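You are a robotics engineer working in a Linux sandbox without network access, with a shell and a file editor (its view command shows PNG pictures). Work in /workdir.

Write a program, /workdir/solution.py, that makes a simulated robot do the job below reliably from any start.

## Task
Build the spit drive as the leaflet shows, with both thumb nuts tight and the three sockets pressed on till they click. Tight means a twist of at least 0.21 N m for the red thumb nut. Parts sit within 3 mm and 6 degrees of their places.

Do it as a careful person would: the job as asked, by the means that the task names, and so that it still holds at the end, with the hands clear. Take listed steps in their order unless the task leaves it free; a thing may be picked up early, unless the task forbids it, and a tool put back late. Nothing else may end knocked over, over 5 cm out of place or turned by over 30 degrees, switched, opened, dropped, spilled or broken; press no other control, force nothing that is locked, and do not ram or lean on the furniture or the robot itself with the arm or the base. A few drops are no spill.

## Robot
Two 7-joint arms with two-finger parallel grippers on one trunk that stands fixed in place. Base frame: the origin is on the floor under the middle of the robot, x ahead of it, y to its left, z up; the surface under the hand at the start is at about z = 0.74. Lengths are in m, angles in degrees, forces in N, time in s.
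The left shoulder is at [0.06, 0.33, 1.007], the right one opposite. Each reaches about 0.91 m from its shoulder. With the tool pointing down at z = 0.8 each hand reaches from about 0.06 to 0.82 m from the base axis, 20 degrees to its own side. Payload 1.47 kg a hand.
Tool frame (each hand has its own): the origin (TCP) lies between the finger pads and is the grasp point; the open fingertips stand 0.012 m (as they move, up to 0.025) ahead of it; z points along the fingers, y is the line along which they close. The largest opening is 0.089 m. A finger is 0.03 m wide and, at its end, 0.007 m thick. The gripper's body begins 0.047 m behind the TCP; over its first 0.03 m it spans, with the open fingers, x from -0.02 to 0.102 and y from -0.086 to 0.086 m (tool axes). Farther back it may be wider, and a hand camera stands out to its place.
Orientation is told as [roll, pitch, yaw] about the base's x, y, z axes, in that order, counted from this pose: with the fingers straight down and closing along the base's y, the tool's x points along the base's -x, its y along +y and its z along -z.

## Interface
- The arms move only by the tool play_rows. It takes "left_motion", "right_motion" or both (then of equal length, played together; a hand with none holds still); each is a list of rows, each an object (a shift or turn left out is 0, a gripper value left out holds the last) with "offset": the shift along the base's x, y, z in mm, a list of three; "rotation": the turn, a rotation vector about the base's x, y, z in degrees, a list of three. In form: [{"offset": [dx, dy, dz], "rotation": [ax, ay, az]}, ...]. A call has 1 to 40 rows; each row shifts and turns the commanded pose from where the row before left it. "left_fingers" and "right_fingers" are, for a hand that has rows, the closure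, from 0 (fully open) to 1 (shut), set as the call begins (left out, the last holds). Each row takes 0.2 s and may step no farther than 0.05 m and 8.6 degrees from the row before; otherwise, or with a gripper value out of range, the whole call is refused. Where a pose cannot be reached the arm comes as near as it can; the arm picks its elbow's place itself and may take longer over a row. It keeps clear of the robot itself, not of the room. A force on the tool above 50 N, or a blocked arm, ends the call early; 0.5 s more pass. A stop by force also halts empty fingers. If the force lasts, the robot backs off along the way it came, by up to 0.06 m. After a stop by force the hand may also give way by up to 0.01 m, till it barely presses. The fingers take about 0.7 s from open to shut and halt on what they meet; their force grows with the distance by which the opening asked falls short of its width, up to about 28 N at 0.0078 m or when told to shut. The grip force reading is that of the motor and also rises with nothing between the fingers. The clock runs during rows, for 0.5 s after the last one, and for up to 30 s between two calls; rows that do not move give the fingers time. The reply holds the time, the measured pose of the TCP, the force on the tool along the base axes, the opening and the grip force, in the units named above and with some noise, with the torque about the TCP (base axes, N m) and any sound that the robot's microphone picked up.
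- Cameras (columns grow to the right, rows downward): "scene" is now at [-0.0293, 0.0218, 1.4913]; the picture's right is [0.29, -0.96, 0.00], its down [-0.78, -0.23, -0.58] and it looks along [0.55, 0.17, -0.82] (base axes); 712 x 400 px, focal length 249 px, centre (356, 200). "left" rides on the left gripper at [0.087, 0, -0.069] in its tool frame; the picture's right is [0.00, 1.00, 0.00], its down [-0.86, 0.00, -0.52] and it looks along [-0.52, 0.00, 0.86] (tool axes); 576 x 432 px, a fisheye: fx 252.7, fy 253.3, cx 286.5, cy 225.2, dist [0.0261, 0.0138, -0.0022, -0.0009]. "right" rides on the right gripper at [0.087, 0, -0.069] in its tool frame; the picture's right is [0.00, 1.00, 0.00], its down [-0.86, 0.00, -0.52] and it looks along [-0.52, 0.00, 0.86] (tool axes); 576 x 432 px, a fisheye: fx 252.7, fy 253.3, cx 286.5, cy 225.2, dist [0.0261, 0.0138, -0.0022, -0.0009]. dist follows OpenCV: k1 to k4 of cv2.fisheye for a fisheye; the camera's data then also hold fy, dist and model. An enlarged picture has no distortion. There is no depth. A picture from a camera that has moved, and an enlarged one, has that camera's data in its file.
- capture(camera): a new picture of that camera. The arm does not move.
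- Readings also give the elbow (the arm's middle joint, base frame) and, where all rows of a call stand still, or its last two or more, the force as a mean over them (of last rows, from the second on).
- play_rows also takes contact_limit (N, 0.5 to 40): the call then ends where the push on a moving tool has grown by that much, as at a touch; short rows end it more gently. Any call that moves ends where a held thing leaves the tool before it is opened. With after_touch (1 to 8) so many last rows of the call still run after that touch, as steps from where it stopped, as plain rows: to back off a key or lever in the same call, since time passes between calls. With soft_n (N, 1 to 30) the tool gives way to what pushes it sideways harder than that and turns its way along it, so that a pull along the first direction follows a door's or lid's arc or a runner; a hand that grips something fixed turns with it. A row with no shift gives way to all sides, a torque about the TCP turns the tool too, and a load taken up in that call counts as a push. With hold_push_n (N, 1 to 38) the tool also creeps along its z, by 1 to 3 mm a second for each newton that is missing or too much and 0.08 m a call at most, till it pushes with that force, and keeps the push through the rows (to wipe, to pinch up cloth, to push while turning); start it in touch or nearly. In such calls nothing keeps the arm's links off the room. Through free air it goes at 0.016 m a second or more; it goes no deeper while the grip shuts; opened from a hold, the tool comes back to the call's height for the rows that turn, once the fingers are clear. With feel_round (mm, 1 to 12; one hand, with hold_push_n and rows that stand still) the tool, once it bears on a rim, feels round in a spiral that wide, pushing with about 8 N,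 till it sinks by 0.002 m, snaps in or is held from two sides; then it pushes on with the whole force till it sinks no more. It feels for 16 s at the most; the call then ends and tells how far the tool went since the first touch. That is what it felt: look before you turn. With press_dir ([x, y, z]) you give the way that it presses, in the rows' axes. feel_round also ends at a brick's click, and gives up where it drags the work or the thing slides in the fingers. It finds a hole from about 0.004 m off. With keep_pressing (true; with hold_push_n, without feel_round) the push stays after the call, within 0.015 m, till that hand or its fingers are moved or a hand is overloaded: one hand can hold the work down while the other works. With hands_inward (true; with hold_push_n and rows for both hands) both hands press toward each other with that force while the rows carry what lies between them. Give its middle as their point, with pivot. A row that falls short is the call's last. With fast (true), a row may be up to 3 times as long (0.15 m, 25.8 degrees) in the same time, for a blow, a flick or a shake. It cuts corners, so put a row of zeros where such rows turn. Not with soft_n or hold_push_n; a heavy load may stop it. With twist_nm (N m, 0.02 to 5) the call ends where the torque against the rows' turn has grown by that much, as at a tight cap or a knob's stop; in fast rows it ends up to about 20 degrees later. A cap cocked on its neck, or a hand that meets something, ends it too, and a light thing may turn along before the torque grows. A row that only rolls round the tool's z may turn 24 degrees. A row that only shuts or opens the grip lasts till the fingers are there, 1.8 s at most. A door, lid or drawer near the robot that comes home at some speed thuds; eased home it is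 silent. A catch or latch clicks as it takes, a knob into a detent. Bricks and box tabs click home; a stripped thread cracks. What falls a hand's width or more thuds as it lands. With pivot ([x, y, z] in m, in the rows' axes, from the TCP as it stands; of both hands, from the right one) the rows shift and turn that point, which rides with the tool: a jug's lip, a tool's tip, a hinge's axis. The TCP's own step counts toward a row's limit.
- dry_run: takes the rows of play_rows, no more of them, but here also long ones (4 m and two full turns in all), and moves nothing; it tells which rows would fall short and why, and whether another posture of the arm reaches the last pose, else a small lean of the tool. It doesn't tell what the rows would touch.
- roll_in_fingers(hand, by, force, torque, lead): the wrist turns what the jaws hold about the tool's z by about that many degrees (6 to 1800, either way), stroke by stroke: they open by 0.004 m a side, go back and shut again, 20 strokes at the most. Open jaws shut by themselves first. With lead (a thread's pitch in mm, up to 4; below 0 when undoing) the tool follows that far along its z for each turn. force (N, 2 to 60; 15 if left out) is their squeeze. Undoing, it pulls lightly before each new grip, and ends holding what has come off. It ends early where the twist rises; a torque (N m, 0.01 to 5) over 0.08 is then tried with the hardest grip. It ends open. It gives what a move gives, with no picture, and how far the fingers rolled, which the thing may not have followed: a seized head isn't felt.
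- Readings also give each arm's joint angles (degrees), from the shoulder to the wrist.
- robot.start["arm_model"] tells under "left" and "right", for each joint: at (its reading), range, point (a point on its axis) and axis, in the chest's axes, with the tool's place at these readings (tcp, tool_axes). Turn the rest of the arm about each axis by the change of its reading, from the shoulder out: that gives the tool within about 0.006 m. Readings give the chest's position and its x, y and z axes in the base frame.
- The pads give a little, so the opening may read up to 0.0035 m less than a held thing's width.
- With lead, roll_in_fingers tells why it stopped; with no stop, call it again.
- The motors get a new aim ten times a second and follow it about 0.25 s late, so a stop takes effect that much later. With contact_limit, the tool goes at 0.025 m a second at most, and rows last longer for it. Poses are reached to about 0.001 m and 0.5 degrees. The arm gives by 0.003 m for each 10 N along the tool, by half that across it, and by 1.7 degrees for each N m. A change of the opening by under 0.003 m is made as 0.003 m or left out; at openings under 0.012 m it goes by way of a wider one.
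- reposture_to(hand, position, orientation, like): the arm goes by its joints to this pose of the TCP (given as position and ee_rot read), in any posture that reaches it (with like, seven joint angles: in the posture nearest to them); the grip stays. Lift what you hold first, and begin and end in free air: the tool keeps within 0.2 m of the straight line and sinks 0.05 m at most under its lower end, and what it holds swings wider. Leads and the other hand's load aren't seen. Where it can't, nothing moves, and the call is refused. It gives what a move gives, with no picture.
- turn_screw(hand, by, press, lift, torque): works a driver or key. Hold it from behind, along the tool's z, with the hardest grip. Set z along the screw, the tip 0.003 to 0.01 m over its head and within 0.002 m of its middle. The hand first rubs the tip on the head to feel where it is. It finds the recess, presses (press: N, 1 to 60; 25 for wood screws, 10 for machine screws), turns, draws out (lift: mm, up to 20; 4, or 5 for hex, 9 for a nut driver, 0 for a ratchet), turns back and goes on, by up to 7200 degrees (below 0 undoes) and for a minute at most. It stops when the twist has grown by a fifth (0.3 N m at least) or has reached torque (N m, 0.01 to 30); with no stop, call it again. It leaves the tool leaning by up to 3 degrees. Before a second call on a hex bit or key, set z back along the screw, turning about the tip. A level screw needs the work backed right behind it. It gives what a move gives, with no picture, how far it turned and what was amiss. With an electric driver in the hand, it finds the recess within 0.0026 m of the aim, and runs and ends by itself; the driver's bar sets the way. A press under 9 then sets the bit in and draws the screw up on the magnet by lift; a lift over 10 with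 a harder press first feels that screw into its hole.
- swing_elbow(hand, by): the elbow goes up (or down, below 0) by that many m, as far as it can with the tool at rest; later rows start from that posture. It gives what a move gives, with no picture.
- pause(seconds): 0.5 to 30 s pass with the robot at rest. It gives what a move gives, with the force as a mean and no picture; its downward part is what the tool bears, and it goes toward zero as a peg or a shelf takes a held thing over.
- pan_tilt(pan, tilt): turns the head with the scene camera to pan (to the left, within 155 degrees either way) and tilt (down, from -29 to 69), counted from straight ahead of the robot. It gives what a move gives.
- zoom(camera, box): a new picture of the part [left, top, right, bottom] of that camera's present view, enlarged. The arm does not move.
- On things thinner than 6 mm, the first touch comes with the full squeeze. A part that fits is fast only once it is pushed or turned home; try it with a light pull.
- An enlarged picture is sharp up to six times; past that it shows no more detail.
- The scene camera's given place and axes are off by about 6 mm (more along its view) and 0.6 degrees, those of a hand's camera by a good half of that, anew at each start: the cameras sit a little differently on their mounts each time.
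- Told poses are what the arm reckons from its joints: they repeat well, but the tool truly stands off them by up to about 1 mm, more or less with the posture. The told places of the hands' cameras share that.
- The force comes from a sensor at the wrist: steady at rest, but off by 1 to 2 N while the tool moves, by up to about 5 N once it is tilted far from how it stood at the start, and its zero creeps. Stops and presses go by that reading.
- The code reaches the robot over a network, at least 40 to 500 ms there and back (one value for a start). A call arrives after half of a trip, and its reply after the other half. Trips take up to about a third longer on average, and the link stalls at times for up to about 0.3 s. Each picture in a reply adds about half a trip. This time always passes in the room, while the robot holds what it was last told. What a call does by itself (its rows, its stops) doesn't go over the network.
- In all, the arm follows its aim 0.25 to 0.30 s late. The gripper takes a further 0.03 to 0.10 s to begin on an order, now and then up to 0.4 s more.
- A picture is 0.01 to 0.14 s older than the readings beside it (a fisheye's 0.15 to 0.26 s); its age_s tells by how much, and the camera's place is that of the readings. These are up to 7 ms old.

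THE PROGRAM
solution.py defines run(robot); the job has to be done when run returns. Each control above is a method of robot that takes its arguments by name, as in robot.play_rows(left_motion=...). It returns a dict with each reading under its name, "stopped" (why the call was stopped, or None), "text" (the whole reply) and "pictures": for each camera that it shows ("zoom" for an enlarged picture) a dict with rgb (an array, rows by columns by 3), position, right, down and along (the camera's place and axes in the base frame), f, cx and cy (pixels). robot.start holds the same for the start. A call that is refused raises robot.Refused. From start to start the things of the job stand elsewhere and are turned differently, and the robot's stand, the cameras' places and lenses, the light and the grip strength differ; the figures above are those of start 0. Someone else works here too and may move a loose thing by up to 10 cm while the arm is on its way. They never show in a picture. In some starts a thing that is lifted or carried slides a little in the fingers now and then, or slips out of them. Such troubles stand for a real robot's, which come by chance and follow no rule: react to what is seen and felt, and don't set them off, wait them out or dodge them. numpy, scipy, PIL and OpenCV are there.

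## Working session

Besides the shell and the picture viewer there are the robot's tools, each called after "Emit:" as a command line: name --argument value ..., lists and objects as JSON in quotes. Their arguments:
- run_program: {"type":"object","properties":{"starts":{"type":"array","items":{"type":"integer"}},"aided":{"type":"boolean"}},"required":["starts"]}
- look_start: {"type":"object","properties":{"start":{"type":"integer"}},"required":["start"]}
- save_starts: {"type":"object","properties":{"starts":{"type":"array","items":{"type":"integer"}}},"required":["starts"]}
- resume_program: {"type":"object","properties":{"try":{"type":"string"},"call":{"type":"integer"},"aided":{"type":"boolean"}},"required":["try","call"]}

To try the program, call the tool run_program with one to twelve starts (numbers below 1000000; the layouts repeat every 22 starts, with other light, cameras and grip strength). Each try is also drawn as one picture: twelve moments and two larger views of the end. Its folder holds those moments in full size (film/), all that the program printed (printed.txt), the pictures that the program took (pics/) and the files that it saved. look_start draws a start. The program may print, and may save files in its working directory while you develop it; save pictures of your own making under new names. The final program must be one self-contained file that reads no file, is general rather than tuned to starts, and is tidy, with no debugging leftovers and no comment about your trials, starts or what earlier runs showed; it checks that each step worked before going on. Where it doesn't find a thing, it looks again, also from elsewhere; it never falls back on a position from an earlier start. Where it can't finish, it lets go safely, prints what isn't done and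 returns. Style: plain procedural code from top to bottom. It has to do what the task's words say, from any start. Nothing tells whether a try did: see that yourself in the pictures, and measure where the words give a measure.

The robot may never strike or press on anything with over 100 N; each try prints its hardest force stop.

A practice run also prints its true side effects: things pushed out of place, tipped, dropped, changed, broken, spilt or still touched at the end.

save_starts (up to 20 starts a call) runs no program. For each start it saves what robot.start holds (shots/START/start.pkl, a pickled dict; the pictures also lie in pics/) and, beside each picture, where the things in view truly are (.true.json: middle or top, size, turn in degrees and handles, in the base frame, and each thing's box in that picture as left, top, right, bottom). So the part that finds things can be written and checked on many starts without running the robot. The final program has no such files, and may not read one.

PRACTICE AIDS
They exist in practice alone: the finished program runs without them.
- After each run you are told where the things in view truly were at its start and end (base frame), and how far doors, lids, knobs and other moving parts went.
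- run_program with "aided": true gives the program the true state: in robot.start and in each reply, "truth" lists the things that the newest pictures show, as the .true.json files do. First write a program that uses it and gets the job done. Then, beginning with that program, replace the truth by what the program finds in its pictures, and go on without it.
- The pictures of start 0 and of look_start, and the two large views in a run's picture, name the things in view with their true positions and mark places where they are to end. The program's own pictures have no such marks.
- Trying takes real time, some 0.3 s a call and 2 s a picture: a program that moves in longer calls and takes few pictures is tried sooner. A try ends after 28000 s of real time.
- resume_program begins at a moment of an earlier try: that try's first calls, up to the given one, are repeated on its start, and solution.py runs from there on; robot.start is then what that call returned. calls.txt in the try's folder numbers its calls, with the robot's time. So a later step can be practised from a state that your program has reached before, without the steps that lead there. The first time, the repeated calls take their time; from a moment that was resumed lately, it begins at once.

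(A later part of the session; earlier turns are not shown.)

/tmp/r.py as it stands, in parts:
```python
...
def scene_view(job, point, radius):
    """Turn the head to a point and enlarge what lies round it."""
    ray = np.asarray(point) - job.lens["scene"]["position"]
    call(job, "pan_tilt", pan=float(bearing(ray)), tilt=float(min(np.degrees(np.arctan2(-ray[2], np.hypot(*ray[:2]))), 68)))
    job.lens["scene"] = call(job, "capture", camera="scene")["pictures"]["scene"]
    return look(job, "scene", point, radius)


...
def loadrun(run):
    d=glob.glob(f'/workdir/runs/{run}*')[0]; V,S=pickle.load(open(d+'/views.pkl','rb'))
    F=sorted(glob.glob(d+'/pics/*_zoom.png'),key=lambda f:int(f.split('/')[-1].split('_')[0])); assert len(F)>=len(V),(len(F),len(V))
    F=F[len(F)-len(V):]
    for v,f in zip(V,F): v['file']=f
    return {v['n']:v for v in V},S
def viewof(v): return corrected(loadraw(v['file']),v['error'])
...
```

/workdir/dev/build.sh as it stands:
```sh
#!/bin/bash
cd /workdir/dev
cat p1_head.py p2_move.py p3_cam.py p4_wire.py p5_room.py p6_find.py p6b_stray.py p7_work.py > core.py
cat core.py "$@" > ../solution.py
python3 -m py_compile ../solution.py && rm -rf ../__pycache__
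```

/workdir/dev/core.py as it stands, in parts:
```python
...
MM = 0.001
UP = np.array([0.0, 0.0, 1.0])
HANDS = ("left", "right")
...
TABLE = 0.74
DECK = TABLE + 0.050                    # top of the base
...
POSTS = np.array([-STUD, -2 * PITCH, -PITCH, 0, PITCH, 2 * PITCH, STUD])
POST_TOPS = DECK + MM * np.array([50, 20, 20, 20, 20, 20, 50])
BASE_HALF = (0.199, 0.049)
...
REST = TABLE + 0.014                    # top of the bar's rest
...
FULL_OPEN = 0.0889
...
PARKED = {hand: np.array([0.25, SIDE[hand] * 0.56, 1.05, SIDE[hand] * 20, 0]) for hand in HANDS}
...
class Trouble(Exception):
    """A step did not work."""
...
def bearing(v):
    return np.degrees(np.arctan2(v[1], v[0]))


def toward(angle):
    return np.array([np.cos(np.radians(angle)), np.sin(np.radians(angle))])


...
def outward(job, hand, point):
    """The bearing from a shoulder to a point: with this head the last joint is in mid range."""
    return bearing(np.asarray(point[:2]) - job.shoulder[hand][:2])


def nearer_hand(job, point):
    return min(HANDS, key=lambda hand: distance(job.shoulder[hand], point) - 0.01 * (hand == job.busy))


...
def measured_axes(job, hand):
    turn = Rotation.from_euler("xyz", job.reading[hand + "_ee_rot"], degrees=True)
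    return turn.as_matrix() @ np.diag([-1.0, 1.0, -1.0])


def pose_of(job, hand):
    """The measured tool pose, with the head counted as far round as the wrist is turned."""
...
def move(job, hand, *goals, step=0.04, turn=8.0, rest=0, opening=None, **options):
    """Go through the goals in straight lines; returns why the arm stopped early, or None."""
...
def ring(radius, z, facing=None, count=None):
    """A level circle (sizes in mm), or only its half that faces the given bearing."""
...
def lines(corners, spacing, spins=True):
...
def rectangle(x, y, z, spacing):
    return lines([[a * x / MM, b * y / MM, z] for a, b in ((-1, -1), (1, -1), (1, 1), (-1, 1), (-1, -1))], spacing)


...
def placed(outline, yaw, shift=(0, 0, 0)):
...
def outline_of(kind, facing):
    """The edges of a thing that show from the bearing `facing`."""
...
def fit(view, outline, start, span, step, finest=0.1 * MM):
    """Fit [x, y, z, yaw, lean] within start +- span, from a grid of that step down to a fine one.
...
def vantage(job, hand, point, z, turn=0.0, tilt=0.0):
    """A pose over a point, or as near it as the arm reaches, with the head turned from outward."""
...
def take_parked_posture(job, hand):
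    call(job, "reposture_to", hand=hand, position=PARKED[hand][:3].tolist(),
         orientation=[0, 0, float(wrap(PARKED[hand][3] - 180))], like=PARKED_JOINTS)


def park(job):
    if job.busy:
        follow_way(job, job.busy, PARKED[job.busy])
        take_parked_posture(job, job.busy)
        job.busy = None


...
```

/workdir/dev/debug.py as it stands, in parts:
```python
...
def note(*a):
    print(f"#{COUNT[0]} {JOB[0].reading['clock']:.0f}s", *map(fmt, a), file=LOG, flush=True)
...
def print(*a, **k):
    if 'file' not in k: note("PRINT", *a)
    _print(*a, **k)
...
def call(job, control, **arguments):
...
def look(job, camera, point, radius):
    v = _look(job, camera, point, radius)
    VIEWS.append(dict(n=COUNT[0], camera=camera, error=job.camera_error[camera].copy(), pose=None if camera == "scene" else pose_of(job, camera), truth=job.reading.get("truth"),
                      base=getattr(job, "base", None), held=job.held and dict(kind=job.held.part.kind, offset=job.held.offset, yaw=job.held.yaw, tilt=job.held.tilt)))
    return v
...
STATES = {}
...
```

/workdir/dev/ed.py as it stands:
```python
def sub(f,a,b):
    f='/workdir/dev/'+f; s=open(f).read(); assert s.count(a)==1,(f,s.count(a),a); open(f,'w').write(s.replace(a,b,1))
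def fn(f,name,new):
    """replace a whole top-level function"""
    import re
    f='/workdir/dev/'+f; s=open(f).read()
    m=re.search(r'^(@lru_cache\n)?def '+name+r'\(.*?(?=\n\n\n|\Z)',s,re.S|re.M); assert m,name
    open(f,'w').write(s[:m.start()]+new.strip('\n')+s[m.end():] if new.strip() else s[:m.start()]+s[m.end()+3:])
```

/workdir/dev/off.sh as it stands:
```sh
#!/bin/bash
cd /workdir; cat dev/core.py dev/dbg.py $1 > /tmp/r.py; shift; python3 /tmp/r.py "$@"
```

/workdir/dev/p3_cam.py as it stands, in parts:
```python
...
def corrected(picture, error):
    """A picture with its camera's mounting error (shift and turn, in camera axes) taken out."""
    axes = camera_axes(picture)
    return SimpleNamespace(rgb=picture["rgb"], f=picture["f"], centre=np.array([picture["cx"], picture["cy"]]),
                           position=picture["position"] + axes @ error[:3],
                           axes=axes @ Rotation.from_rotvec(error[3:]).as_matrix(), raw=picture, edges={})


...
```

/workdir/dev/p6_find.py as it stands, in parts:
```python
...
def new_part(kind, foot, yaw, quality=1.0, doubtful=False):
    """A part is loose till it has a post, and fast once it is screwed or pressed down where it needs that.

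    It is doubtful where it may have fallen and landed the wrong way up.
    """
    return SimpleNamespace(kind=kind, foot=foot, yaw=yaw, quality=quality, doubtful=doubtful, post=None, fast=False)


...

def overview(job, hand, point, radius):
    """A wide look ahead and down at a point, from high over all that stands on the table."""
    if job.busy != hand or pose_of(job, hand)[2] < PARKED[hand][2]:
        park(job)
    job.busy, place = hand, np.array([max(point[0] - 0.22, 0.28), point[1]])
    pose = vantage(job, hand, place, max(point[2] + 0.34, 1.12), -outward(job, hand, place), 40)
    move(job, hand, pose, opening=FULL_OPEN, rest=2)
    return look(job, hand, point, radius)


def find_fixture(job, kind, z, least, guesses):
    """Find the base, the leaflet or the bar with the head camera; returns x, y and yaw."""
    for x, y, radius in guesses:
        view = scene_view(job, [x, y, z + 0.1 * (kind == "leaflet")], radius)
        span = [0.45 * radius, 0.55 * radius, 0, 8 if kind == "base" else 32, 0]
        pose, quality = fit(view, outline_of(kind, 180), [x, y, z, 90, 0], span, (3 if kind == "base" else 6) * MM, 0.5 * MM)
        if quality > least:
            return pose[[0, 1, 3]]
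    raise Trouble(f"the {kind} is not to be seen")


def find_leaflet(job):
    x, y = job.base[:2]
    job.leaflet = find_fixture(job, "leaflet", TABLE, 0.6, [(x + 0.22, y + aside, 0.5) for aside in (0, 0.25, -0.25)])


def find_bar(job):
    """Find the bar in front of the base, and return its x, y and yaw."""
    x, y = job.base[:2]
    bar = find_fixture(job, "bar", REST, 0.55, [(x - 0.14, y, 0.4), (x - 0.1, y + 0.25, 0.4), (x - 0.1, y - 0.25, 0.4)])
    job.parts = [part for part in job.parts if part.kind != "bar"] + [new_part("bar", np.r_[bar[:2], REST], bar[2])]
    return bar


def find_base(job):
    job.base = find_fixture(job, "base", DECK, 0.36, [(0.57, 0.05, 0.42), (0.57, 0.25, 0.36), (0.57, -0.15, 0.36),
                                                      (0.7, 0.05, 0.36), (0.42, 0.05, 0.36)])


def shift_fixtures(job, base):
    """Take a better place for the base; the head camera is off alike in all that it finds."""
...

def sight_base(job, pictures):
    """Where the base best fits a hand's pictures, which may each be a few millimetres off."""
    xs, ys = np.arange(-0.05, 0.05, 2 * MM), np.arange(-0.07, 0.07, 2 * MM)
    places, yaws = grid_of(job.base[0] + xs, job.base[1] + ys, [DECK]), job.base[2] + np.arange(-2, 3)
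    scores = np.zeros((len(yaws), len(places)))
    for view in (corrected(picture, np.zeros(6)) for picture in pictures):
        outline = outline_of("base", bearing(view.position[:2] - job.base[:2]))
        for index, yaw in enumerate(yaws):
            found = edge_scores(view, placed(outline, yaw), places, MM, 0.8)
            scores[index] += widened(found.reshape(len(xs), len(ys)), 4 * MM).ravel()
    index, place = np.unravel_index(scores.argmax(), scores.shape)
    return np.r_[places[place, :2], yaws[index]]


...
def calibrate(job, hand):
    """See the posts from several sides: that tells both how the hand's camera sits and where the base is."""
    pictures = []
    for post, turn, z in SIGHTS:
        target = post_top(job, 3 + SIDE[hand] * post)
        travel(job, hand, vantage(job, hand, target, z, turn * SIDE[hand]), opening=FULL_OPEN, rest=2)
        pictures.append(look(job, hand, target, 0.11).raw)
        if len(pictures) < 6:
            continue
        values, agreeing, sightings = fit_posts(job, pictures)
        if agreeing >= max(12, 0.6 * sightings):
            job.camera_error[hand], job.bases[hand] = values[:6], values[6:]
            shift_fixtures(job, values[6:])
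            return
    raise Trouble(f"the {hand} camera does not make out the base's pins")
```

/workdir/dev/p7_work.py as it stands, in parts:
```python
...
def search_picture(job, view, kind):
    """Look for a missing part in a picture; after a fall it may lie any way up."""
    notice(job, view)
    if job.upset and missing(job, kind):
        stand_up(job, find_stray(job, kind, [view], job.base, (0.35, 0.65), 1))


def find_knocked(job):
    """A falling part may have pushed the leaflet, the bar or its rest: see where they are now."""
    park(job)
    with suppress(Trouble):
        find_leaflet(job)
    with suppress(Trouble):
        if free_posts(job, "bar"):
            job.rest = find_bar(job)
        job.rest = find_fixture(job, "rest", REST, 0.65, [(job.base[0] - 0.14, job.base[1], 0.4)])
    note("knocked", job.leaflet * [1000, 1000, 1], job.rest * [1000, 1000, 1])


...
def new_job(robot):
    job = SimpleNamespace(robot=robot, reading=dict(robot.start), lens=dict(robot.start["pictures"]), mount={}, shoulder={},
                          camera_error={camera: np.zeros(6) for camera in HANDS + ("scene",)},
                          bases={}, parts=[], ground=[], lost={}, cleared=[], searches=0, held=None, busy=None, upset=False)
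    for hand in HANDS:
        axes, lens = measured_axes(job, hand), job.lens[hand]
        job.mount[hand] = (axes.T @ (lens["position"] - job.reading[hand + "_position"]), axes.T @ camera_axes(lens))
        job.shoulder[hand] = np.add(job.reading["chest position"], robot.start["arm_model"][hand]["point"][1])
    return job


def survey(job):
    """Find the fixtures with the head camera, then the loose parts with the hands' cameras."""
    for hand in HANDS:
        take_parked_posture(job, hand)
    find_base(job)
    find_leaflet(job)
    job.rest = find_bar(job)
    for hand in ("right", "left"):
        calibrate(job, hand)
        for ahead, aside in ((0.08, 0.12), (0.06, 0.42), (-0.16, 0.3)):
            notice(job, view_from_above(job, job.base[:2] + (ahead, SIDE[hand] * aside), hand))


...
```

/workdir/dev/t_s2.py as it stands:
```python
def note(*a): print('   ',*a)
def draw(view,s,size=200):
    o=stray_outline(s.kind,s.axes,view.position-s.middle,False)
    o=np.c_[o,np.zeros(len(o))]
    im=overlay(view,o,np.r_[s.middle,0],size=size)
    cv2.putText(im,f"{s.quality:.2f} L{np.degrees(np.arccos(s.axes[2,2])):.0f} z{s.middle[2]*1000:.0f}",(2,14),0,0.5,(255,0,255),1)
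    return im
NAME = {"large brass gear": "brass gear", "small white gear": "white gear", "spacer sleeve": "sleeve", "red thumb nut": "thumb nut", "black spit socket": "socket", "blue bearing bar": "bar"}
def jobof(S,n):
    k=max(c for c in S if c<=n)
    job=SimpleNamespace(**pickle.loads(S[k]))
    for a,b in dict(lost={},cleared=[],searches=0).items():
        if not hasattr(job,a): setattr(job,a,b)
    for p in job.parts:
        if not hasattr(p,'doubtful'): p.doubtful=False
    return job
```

View /tmp/g.png

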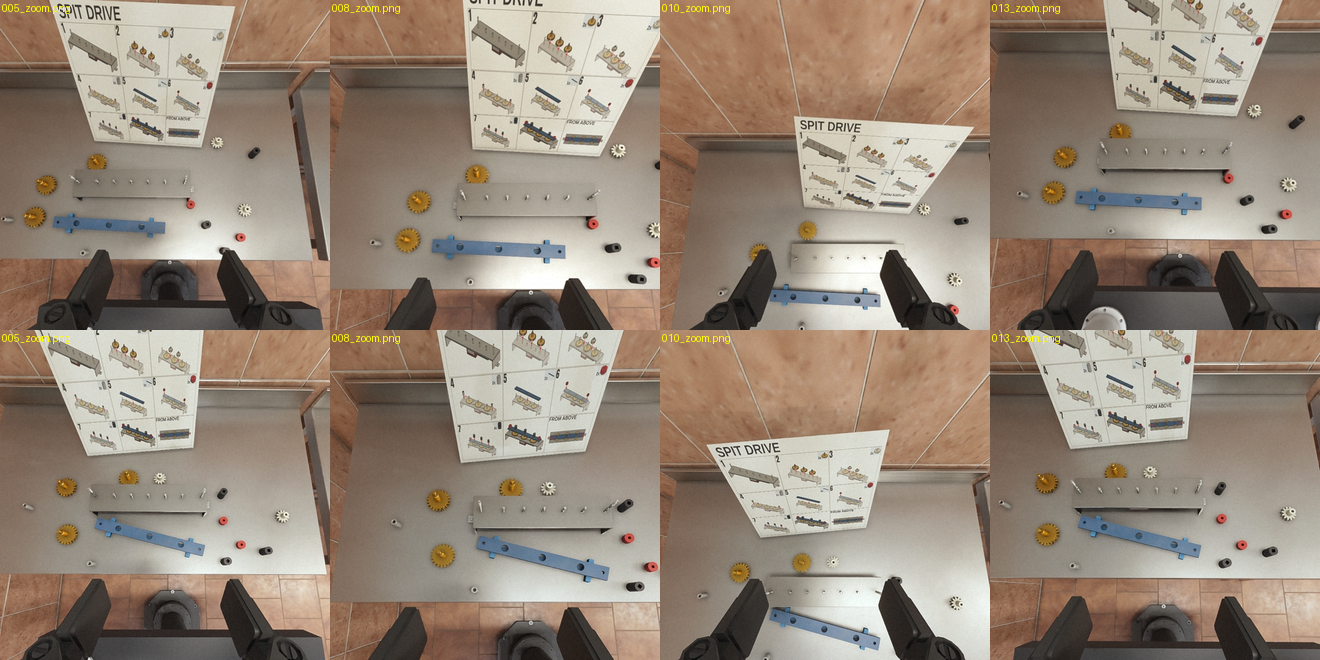

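```bash
cd /workdir/dev; python3 - <<'E'
from ed import *
fn('p6_find.py','overview','''def overview(job, hand, point, radius):
    """A wide look at a point from high over all that stands on the table."""
    if job.busy != hand or pose_of(job, hand)[2] < PARKED[hand][2]:
        park(job)
    job.busy, place = hand, np.array([max(point[0] - 0.22, 0.38), point[1]])
    tilt = np.interp(point[0], [0.45, 0.75], [22, 40])
    move(job, hand, vantage(job, hand, place, max(point[2] + 0.34, 1.12), -outward(job, hand, place), tilt),
         opening=FULL_OPEN, rest=2)
    return look(job, hand, point, radius)
''')
fn('p6_find.py','find_fixture','''def find_fixture(job, kind, foot, least):
    """Find the base, the leaflet, the bar or its rest round a likely place; returns x, y and yaw.

    The height is left free in the close look, since the camera may stand nearer or farther than told.
    """
    outline, middle = outline_of(kind, 180), 0.1 * (kind == "leaflet") * UP
    for shift in ((0, 0, 0), (0, 0.2, 0), (0, -0.2, 0), (0.12, 0, 0), (-0.12, 0, 0)):
        view = overview(job, "left", foot + middle + shift, 0.38)
        span = [0.18, 0.22, 0, 8 if kind == "base" else 32, 0]
        rough, _ = fit(view, outline, [*foot + shift, 90, 0], span, (4 if kind == "base" else 6) * MM, 3 * MM)
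        view = look(job, "left", rough[:3] + middle, 0.25)
        pose, quality = fit(view, outline, rough, [0.018, 0.13 if kind == "base" else 0.018, 0.015, 2, 0], 3 * MM, 0.5 * MM)
        note("fixture", kind, rough[:4] * [1000, 1000, 1000, 1], pose[:4] * [1000, 1000, 1000, 1], quality)
        if quality > least:
            return pose[[0, 1, 3]]
    raise Trouble(f"the {kind} is not to be seen")
''')
fn('p6_find.py','find_leaflet','''def find_leaflet(job):
    job.leaflet = find_fixture(job, "leaflet", np.r_[job.base[:2] + (0.22, 0), TABLE], 0.6)
''')
fn('p6_find.py','find_bar','''def find_bar(job):
    """Find the bar in front of the base, and return its x, y and yaw."""
    bar = find_fixture(job, "bar", np.r_[job.base[:2] - (0.14, 0), REST], 0.55)
    job.parts = [part for part in job.parts if part.kind != "bar"] + [new_part("bar", np.r_[bar[:2], REST], bar[2])]
    return bar
''')
import re
s=open('p6_find.py').read()
a=s.index('def find_base(job):'); b=s.index('def sight_base(')
open('p6_find.py','w').write(s[:a]+s[b:])
sub('p6_find.py','''            job.camera_error[hand], job.bases[hand] = values[:6], values[6:]
            shift_fixtures(job, values[6:])
''','''            job.camera_error[hand], job.bases[hand], job.base = values[:6], values[6:], values[6:]
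''')
sub('p7_work.py','''    find_base(job)
''','''    job.base = find_fixture(job, "base", np.array([0.57, 0.05, DECK]), 0.36)
''')
sub('p7_work.py','''    """Find the fixtures with the head camera, then the loose parts with the hands' cameras."""''','''    """Find the fixtures, learn how the hands' cameras sit, and find the loose parts."""''')
sub('p7_work.py','''see where they are now."""
    park(job)
''','''see where they are now."""
''')
sub('p7_work.py','''find_fixture(job, "rest", REST, 0.65, [(job.base[0] - 0.14, job.base[1], 0.4)])''','''find_fixture(job, "rest", np.r_[job.rest[:2], REST], 0.65, 1)''')
sub('p6_find.py','def find_fixture(job, kind, foot, least):','def find_fixture(job, kind, foot, least, looks=5):')
sub('p6_find.py','(0.12, 0, 0), (-0.12, 0, 0)):','(0.12, 0, 0), (-0.12, 0, 0))[:looks]:')
sub('p7_work.py','''            park(job)
            search_picture(job, scene_view(job, np.r_[job.base[:2] + (-0.04, aside), TABLE], 0.33), kind)
''','''            point = np.r_[job.base[:2] + (0, aside), TABLE]
            search_picture(job, overview(job, nearer_hand(job, point), point, 0.28), kind)
''')
sub('p7_work.py','for camera in HANDS + ("scene",)}','for camera in HANDS}')
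fn('p3_cam.py','look','''def look(job, hand, point, radius):
    """An enlarged picture, by a hand's camera, of what lies within the radius of a point."""
    lens, tool, (place, turn) = job.lens[hand], measured_axes(job, hand), job.mount[hand]
    ray = (np.asarray(point) - pose_of(job, hand)[:3] - tool @ place) @ tool @ turn
    off_axis, spread = np.arctan2(np.hypot(*ray[:2]), ray[2]), np.arctan2(radius, np.linalg.norm(ray))
    middle = np.array([lens["cx"], lens["cy"]]) + lens["f"] * off_axis * toward(bearing(ray))
    size = np.array(lens["rgb"].shape[1::-1]) - 1
    half = np.clip(lens["f"] * spread, 25, size / 2)
    middle = np.clip(middle, half, size - half)
    reply = call(job, "zoom", camera=hand, box=np.r_[middle - half, middle + half].round().tolist())
    return corrected(reply["pictures"]["zoom"], job.camera_error[hand])
''')
E
cat > x_probe.py <<'E'
def run(robot):
    job = new_job(robot)
    for hand in HANDS: take_parked_posture(job, hand)
    try:
        job.base = find_fixture(job, "base", np.array([0.57, 0.05, DECK]), 0.36)
        find_leaflet(job); job.rest = find_bar(job)
    except Trouble as e: print(e)
    note("truth", *[(t["name"][-4:], t["centre"][:2], t["yaw"]) for t in robot.start["truth"] if t["name"][-4:] in (" bar", "flet")])
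    pickle.dump((VIEWS, STATES), open("views.pkl", "wb"))
E
grep -n "scene" p*.py; ./build.sh debug.py x_probe.py
```

```text
(no output)
```

Emit:
run_program --starts '[22,27,54,45,46,55]' --aided true

```text
start 22: the program ran to its end; ended at 18 s after 11 calls; force stops 0; side effects: none; picture: runs/044_start22/film.png
truly, at the start (base frame, m): large brass gear middle [0.676, 0.308, 0.763], turned 22.0 degrees; large brass gear middle [0.586, 0.49, 0.763], turned -28.0 degrees; large brass gear middle [0.463, 0.516, 0.763], turned 135.0 degrees; small white gear middle [0.761, -0.156, 0.752], turned 71.0 degrees; spacer sleeve middle [0.453, 0.608, 0.753], turned 97.0 degrees; small white gear middle [0.493, -0.242, 0.752], turned -52.0 degrees; spacer sleeve middle [0.339, 0.32, 0.753], turned -162.0 degrees; blue bearing bar middle [0.434, 0.24, 0.758], turned -93.0 degrees; red thumb nut middle [0.395, -0.215, 0.749], turned 168.0 degrees; red thumb nut middle [0.51, -0.046, 0.749], turned -60.0 degrees; black spit socket middle [0.348, -0.157, 0.756], turned -149.0 degrees; black spit socket middle [0.437, -0.097, 0.756], turned 139.0 degrees; black spit socket middle [0.711, -0.289, 0.756], turned 67.0 degrees; bar rest middle [0.434, 0.24, 0.747], turned -93.0 degrees
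truly, at the end (base frame, m): large brass gear middle [0.676, 0.308, 0.763], turned 22.0 degrees; large brass gear middle [0.586, 0.49, 0.763], turned -28.0 degrees; large brass gear middle [0.463, 0.516, 0.763], turned 135.0 degrees; small white gear middle [0.761, -0.156, 0.752], turned 71.0 degrees; spacer sleeve middle [0.453, 0.608, 0.753], turned 97.0 degrees; small white gear middle [0.493, -0.242, 0.752], turned -52.0 degrees; spacer sleeve middle [0.339, 0.32, 0.753], turned -162.0 degrees; blue bearing bar middle [0.434, 0.24, 0.758], turned -93.0 degrees; red thumb nut middle [0.395, -0.215, 0.749], turned 168.0 degrees; red thumb nut middle [0.51, -0.046, 0.749], turned -60.0 degrees; black spit socket middle [0.348, -0.157, 0.756], turned -149.0 degrees; black spit socket middle [0.437, -0.097, 0.756], turned 139.0 degrees; black spit socket middle [0.711, -0.289, 0.756], turned 67.0 degrees; bar rest middle [0.434, 0.24, 0.747], turned -93.0 degrees

start 27: the program ran to its end; ended at 19 s after 11 calls; force stops 0; side effects: none; picture: runs/044_start27/film.png
truly, at the start (base frame, m): large brass gear middle [0.727, 0.195, 0.763], turned -106.0 degrees; large brass gear middle [0.689, 0.429, 0.763], turned 104.0 degrees; large brass gear middle [0.506, 0.406, 0.763], turned -21.0 degrees; small white gear middle [0.578, -0.379, 0.752], turned -16.0 degrees; spacer sleeve middle [0.401, 0.305, 0.753], turned 163.0 degrees; small white gear middle [0.728, 0.075, 0.752], turned 46.0 degrees; spacer sleeve middle [0.606, 0.553, 0.753], turned -112.0 degrees; blue bearing bar middle [0.496, 0.108, 0.758], turned -104.0 degrees; red thumb nut middle [0.469, -0.214, 0.749], turned -17.0 degrees; red thumb nut middle [0.557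, -0.156, 0.749], turned 87.0 degrees; black spit socket middle [0.447, -0.296, 0.756], turned 44.0 degrees; black spit socket middle [0.41, -0.156, 0.756], turned -175.0 degrees; black spit socket middle [0.662, -0.157, 0.756], turned 117.0 degrees; bar rest middle [0.496, 0.108, 0.747], turned -104.0 degrees
truly, at the end (base frame, m): large brass gear middle [0.727, 0.195, 0.763], turned -106.0 degrees; large brass gear middle [0.689, 0.429, 0.763], turned 104.0 degrees; large brass gear middle [0.506, 0.406, 0.763], turned -21.0 degrees; small white gear middle [0.578, -0.379, 0.752], turned -16.0 degrees; spacer sleeve middle [0.401, 0.305, 0.753], turned 163.0 degrees; small white gear middle [0.728, 0.075, 0.752], turned 46.0 degrees; spacer sleeve middle [0.606, 0.553, 0.753], turned -112.0 degrees; blue bearing bar middle [0.496, 0.108, 0.758], turned -104.0 degrees; red thumb nut middle [0.469, -0.214, 0.749], turned -17.0 degrees; red thumb nut middle [0.557, -0.156, 0.749], turned 87.0 degrees; black spit socket middle [0.447, -0.296, 0.756], turned 44.0 degrees; black spit socket middle [0.41, -0.156, 0.756], turned -175.0 degrees; black spit socket middle [0.662, -0.157, 0.756], turned 117.0 degrees; bar rest middle [0.496, 0.108, 0.747], turned -104.0 degrees

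start 54: the program ran to its end; ended at 18 s after 11 calls; force stops 0; side effects: none; picture: runs/044_start54/film.png
truly, at the start (base frame, m): large brass gear middle [0.509, 0.282, 0.763], turned 159.0 degrees; large brass gear middle [0.661, 0.379, 0.763], turned -144.0 degrees; large brass gear middle [0.682, 0.071, 0.763], turned -112.0 degrees; small white gear middle [0.637, -0.301, 0.752], turned -125.0 degrees; spacer sleeve middle [0.543, 0.38, 0.753], turned -3.0 degrees; small white gear middle [0.39, -0.284, 0.752], turned -11.0 degrees; spacer sleeve middle [0.409, 0.371, 0.753], turned -117.0 degrees; blue bearing bar middle [0.49, -0.028, 0.758], turned -99.0 degrees; red thumb nut middle [0.667, -0.47, 0.749], turned 129.0 degrees; red thumb nut middle [0.667, -0.173, 0.749], turned -44.0 degrees; black spit socket middle [0.543, -0.34, 0.756], turned 177.0 degrees; black spit socket middle [0.543, -0.273, 0.756], turned -109.0 degrees; black spit socket middle [0.752, -0.385, 0.756], turned -116.0 degrees; bar rest middle [0.49, -0.028, 0.747], turned -99.0 degrees
truly, at the end (base frame, m): large brass gear middle [0.509, 0.282, 0.763], turned 159.0 degrees; large brass gear middle [0.661, 0.379, 0.763], turned -144.0 degrees; large brass gear middle [0.682, 0.071, 0.763], turned -112.0 degrees; small white gear middle [0.637, -0.301, 0.752], turned -125.0 degrees; spacer sleeve middle [0.543, 0.38, 0.753], turned -3.0 degrees; small white gear middle [0.39, -0.284, 0.752], turned -11.0 degrees; spacer sleeve middle [0.409, 0.371, 0.753], turned -117.0 degrees; blue bearing bar middle [0.49, -0.028, 0.758], turned -99.0 degrees; red thumb nut middle [0.667, -0.47, 0.749], turned 129.0 degrees; red thumb nut middle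 [0.667, -0.173, 0.749], turned -44.0 degrees; black spit socket middle [0.543, -0.34, 0.756], turned 177.0 degrees; black spit socket middle [0.543, -0.273, 0.756], turned -109.0 degrees; black spit socket middle [0.752, -0.385, 0.756], turned -116.0 degrees; bar rest middle [0.49, -0.028, 0.747], turned -99.0 degrees

start 45: the program ran to its end; ended at 18 s after 11 calls; force stops 0; side effects: none; picture: runs/044_start45/film.png
truly, at the start (base frame, m): large brass gear middle [0.679, 0.399, 0.763], turned 138.0 degrees; large brass gear middle [0.386, 0.447, 0.763], turned 22.0 degrees; large brass gear middle [0.419, 0.264, 0.763], turned -146.0 degrees; small white gear middle [0.381, -0.272, 0.752], turned -88.0 degrees; spacer sleeve middle [0.25, 0.33, 0.753], turned -174.0 degrees; small white gear middle [0.472, -0.347, 0.752], turned -38.0 degrees; spacer sleeve middle [0.365, 0.166, 0.753], turned 57.0 degrees; blue bearing bar middle [0.29, -0.094, 0.758], turned -89.0 degrees; red thumb nut middle [0.321, -0.438, 0.749], turned -130.0 degrees; red thumb nut middle [0.601, -0.272, 0.749], turned -14.0 degrees; black spit socket middle [0.415, -0.132, 0.756], turned 170.0 degrees; black spit socket middle [0.536, -0.254, 0.756], turned 138.0 degrees; black spit socket middle [0.59, -0.412, 0.756], turned 166.0 degrees; bar rest middle [0.29, -0.094, 0.747], turned -89.0 degrees; leaflet middle [0.772, -0.082, 0.873], turned -83.0 degrees
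truly, at the end (base frame, m): large brass gear middle [0.679, 0.399, 0.763], turned 138.0 degrees; large brass gear middle [0.386, 0.447, 0.763], turned 22.0 degrees; large brass gear middle [0.419, 0.264, 0.763], turned -146.0 degrees; small white gear middle [0.381, -0.272, 0.752], turned -88.0 degrees; spacer sleeve middle [0.25, 0.33, 0.753], turned -174.0 degrees; small white gear middle [0.472, -0.347, 0.752], turned -38.0 degrees; spacer sleeve middle [0.365, 0.166, 0.753], turned 57.0 degrees; blue bearing bar middle [0.29, -0.094, 0.758], turned -89.0 degrees; red thumb nut middle [0.321, -0.438, 0.749], turned -130.0 degrees; red thumb nut middle [0.601, -0.272, 0.749], turned -14.0 degrees; black spit socket middle [0.415, -0.132, 0.756], turned 170.0 degrees; black spit socket middle [0.536, -0.254, 0.756], turned 138.0 degrees; black spit socket middle [0.59, -0.412, 0.756], turned 166.0 degrees; bar rest middle [0.29, -0.094, 0.747], turned -89.0 degrees

start 46: the program ran to its end; ended at 24 s after 14 calls; force stops 0; side effects: none; picture: runs/044_start46/film.png
truly, at the start (base frame, m): large brass gear middle [0.686, 0.162, 0.763], turned 111.0 degrees; large brass gear middle [0.59, 0.453, 0.763], turned -147.0 degrees; large brass gear middle [0.548, 0.216, 0.763], turned -41.0 degrees; small white gear middle [0.741, -0.328, 0.752], turned 174.0 degrees; spacer sleeve middle [0.698, 0.244, 0.753], turned 40.0 degrees; small white gear middle [0.541, -0.446, 0.752], turned -109.0 degrees; spacer sleeve middle [0.676, 0.299, 0.753], turned -126.0 degrees; blue bearing bar middle [0.398, 0.017, 0.758], turned -101.0 degrees; red thumb nut middle [0.656, -0.047, 0.749], turned -15.0 degrees; red thumb nut middle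 [0.385, -0.238, 0.749], turned -177.0 degrees; black spit socket middle [0.504, -0.542, 0.756], turned -112.0 degrees; black spit socket middle [0.339, -0.301, 0.756], turned 109.0 degrees; black spit socket middle [0.411, -0.493, 0.756], turned 13.0 degrees; bar rest middle [0.398, 0.017, 0.747], turned -101.0 degrees
truly, at the end (base frame, m): large brass gear middle [0.686, 0.162, 0.763], turned 111.0 degrees; large brass gear middle [0.59, 0.453, 0.763], turned -147.0 degrees; large brass gear middle [0.548, 0.216, 0.763], turned -41.0 degrees; small white gear middle [0.741, -0.328, 0.752], turned 174.0 degrees; spacer sleeve middle [0.698, 0.244, 0.753], turned 40.0 degrees; small white gear middle [0.541, -0.446, 0.752], turned -109.0 degrees; spacer sleeve middle [0.676, 0.299, 0.753], turned -126.0 degrees; blue bearing bar middle [0.398, 0.017, 0.758], turned -101.0 degrees; red thumb nut middle [0.656, -0.047, 0.749], turned -15.0 degrees; red thumb nut middle [0.385, -0.238, 0.749], turned -177.0 degrees; black spit socket middle [0.504, -0.542, 0.756], turned -112.0 degrees; black spit socket middle [0.339, -0.301, 0.756], turned 109.0 degrees; black spit socket middle [0.411, -0.493, 0.756], turned 13.0 degrees; bar rest middle [0.398, 0.017, 0.747], turned -101.0 degrees

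start 55: the program ran to its end; ended at 20 s after 11 calls; force stops 0; side effects: none; picture: runs/044_start55/film.png
truly, at the start (base frame, m): large brass gear middle [0.582, 0.209, 0.763], turned 130.0 degrees; large brass gear middle [0.517, 0.596, 0.763], turned -85.0 degrees; large brass gear middle [0.331, 0.529, 0.763], turned -139.0 degrees; small white gear middle [0.552, -0.077, 0.752], turned 118.0 degrees; spacer sleeve middle [0.567, 0.45, 0.753], turned -161.0 degrees; small white gear middle [0.384, -0.217, 0.752], turned -30.0 degrees; spacer sleeve middle [0.318, 0.353, 0.753], turned 147.0 degrees; blue bearing bar middle [0.289, 0.099, 0.758], turned -89.0 degrees; red thumb nut middle [0.586, 0.081, 0.749], turned 10.0 degrees; red thumb nut middle [0.402, -0.355, 0.749], turned 39.0 degrees; black spit socket middle [0.379, -0.132, 0.756], turned -14.0 degrees; black spit socket middle [0.636, -0.142, 0.756], turned 132.0 degrees; black spit socket middle [0.403, -0.037, 0.756], turned -123.0 degrees; bar rest middle [0.289, 0.099, 0.747], turned -89.0 degrees; leaflet middle [0.78, 0.156, 0.873], turned -96.0 degrees
truly, at the end (base frame, m): large brass gear middle [0.582, 0.209, 0.763], turned 130.0 degrees; large brass gear middle [0.517, 0.596, 0.763], turned -85.0 degrees; large brass gear middle [0.331, 0.529, 0.763], turned -139.0 degrees; small white gear middle [0.552, -0.077, 0.752], turned 118.0 degrees; spacer sleeve middle [0.567, 0.45, 0.753], turned -161.0 degrees; small white gear middle [0.384, -0.217, 0.752], turned -30.0 degrees; spacer sleeve middle [0.318, 0.353, 0.753], turned 147.0 degrees; blue bearing bar middle [0.289, 0.099, 0.758], turned -89.0 degrees; red thumb nut middle [0.586,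 0.081, 0.749], turned 10.0 degrees; red thumb nut middle [0.402, -0.355, 0.749], turned 39.0 degrees; black spit socket middle [0.379, -0.132, 0.756], turned -14.0 degrees; black spit socket middle [0.636, -0.142, 0.756], turned 132.0 degrees; black spit socket middle [0.403, -0.037, 0.756], turned -123.0 degrees; bar rest middle [0.289, 0.099, 0.747], turned -89.0 degrees
```

```bash
cd /workdir; for d in runs/044_*; do echo $d; grep -v ' \. ' $d/log.txt | sed 's/  */ /g' | cut -c1-170; done; grep ' \. ' runs/044_start45/log.txt | cut -c1-170
```

```text
runs/044_start22
#5 10s fixture base [574. 154. 790. 90.] [573.25 154.375 790. 90.158] 0.50
#8 14s fixture leaflet [754.25 109.375 740. 86.376] [752. 108.625 739.625 86.602] 0.93
#11 17s fixture bar [433.25 235.375 754. 87.366] [432.125 235. 754. 87.201] 0.93
#11 17s truth (' bar', [0.434, 0.24], -93.0)
runs/044_start27
#5 10s fixture base [630. 226. 790. 90.] [627.75 167.125 796. 90. ] 0.40
#8 14s fixture leaflet [853.75 149.125 740. 95.436] [851.125 148.75 742.25 95.663] 0.97
#11 18s fixture bar [496.75 107.125 754. 75.512] [497.125 109.75 762.625 75.347] 0.91
#11 18s truth (' bar', [0.496, 0.108], -104.0)
runs/044_start45
#5 10s fixture base [482. -36. 790. 90.84] [482.375 -94.125 781.75 90.84 ] 0.41
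#8 14s fixture leaflet [684.375 -94.125 740. 97.248] [ 688.5 -100.125 735.5 97.588] 0.98
#11 17s fixture bar [297.375 -97.125 754. 91.317] [297.375 -96.75 752.5 91.317] 0.94
#11 17s truth (' bar', [0.29, -0.094], -89.0) ('flet', [0.772, -0.082], -83.0)
runs/044_start46
#5 10s fixture base [582. -38. 790. 90.] [579.375 -32.375 791.875 91.103] 0.32
#8 14s fixture base [578. 84. 790. 90.84] [583.25 -35.625 796. 90.368] 0.55
#11 19s fixture leaflet [803.25 3.375 740. 85.47 ] [802.5 3.375 739.625 85.696] 0.99
#14 22s fixture bar [404.25 18.375 754. 79.463] [403.5 18.375 756.625 79.298] 0.95
#14 22s truth (' bar', [0.398, 0.017], -101.0)
runs/044_start54
#5 10s fixture base [578. 8. 790. 90.84] [574.625 12.875 781. 90.683] 0.39
#8 14s fixture leaflet [773.625 12.875 740. 88.188] [776.25 17.375 736.625 87.848] 0.95
#11 17s fixture bar [491.625 -29.125 754. 80.78 ] [490.875 -28.75 757.375 81.274] 0.87
#11 17s truth (' bar', [0.49, -0.028], -99.0)
runs/044_start55
#5 11s fixture base [472. 160. 790. 90.] [470.875 161.875 785.875 89.842] 0.53
#8 15s fixture leaflet [669.875 167.875 740. 82.752] [680.375 170.125 729.875 83.318] 0.98
#11 18s fixture bar [285.875 104.875 754. 91.317] [282.5 103. 747.25 91.317] 0.97
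#11 18s truth (' bar', [0.289, 0.099], -89.0) ('flet', [0.78, 0.156], -96.0)
#1 3s    . repo l 0 {'hand': 'left'} [ 249.2  560.1 1049.8   20.1    0.1] F [0.5, -0.1, 0.0] w 0.09 J [-48 -36  -2 135  -1  81 -29] 
#2 6s    . repo r 0 {'hand': 'right'} [ 249.9 -560.3 1049.8  -20.1    0. ] F [0.2, 0.6, 0.1] w 0.09 J [-48 -36  -2 135  -1  81 -29] 
#3 10s    . play l 16 {'left_fingers': 0.0} [ 380.1   50.  1129.6   -0.2   29. ] F [0.4, -0.1, -0.3] w 0.09 J [-34 -61  50 122  40  74   8] 
#6 14s    . play l 7 {'left_fingers': 0.0} [ 482.6  -93.4 1180.5    0.    37.1] F [0.3, -0.1, -0.2] w 0.09 J [-64 -53  74  84  39  71  22] 
#9 17s    . play l 5 {'left_fingers': 0.0} [ 380.   -94.4 1120.     0.3   22.2] F [0.2, -0.2, -0.1] w 0.09 J [-50 -52  71  94  41  82  25] 
```

```bash
cd /workdir
cd dev; cat > /tmp/t.py <<'E'
exec(open('/workdir/dev/t_s2.py').read())
ims=[]
for run in ('22','27','45','46','54','55'):
    V,S=loadrun('044_start'+run); v=V[5]; view=viewof(v)
    ims.append(view.rgb[170:400])
Image.fromarray(np.vstack([np.hstack(ims[:2]),np.hstack(ims[2:4]),np.hstack(ims[4:])])).save('/tmp/g.png')
E
./off.sh /tmp/t.py
```

```text
(no output)
```

View /tmp/g.png

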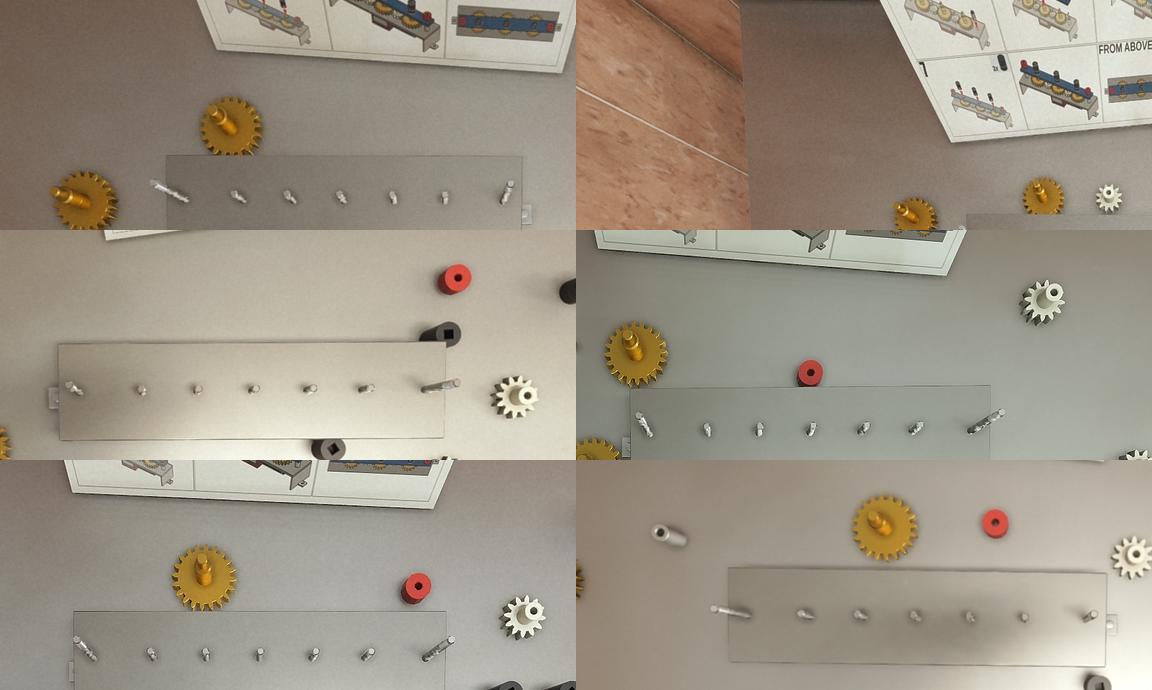

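```bash
cd /workdir/dev; cat > /tmp/t.py <<'E'
exec(open('/workdir/dev/t_s2.py').read())
TR={'22':(575,160),'27':(625,160),'45':(475,-40),'46':(575,-40),'54':(575,10),'55':(475,160)}
def variants():
    rect=rectangle(*BASE_HALF,0,5)
    ends=np.vstack([lines([[s*199,-49,0],[s*199,49,0]],2.5) for s in(-1,1)]+[lines([[-199,s*49,0],[199,s*49,0]],6) for s in(-1,1)])
    tops=np.vstack([placed(ring(3,0,count=8),0,(p,0,t-DECK)) for p,t in zip(POSTS,POST_TOPS)]); tops[:,6]=1
    return dict(rect=rect,ends=ends,both=np.vstack([ends,tops]))
for run,tr in TR.items():
    V,S=loadrun('044_start'+run)
    for name,o in variants().items():
        t=time.time()
        rough,q0=fit(viewof(V[4]),o,[.57,.05,DECK,90,0],[.18,.22,0,8,0],4*MM,3*MM)
        view=viewof(V[5])
        pose,q=fit(view,o,rough,[.018,.03,.015,2,0],3*MM,.5*MM)
        alias=max(fit(view,o,rough+[0,s*.06,0,0,0],[.018,.03,.015,2,0],3*MM,.5*MM)[1] for s in(-1,1))
        print(run,name,(rough[:2]*1000-tr).round(),round(q0,2),(pose[:3]*1000-[*tr,790]).round(),pose[3].round(1),round(q,2),round(alias,2),round(time.time()-t,1))
E
./off.sh /tmp/t.py
```

```text
22 rect [ 99. -66.] 0.41 [109. -48. -13.] 86.3 0.46 0.48 0.6
22 ends [-1. -6.] 0.59 [-3. -7.  2.] 90.0 0.77 0.47 0.6
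22 both [-1. -6.] 0.57 [-2. -6.  2.] 90.0 0.7 0.4 0.7
27 rect [  5. -42.] 0.6 [ -0. -49.  12.] 89.8 0.71 0.63 0.5
27 ends [  5. -42.] 0.54 [ -1. -50.  14.] 89.8 0.7 0.55 0.5
27 both [  5. -42.] 0.43 [ -0. -50.  12.] 89.6 0.65 0.44 0.7
45 rect [235. -42.] 0.82 [237. -39.  -4.] 97.6 0.84 0.72 0.6
45 ends [235. -42.] 0.74 [238. -39.  -6.] 97.6 0.76 0.55 0.5
45 both [235. -40.] 0.57 [237. -40.  -4.] 97.6 0.6 0.48 0.7
46 rect [147.  56.] 0.35 [153.  49.  -9.] 85.6 0.38 0.39 0.5
46 ends [9. 2.] 0.52 [6. 2. 5.] 90.3 0.8 0.53 0.5
46 both [9. 2.] 0.47 [6. 3. 7.] 90.5 0.71 0.42 0.7
54 rect [3. 0.] 0.61 [ 0. -0.  8.] 90.3 0.84 0.67 0.5
54 ends [ 3. -4.] 0.52 [ 0. -0.  8.] 90.3 0.81 0.53 0.5
54 both [3. 0.] 0.47 [ 1. -0.  6.] 90.3 0.75 0.46 0.7
55 rect [227.   0.] 0.77 [234.  -2. -14.] 83.3 0.85 0.73 0.5
55 ends [227.   0.] 0.69 [233.  -2. -13.] 83.3 0.74 0.55 0.5
55 both [227.   2.] 0.55 [233.  -2. -12.] 83.3 0.59 0.43 0.7
```

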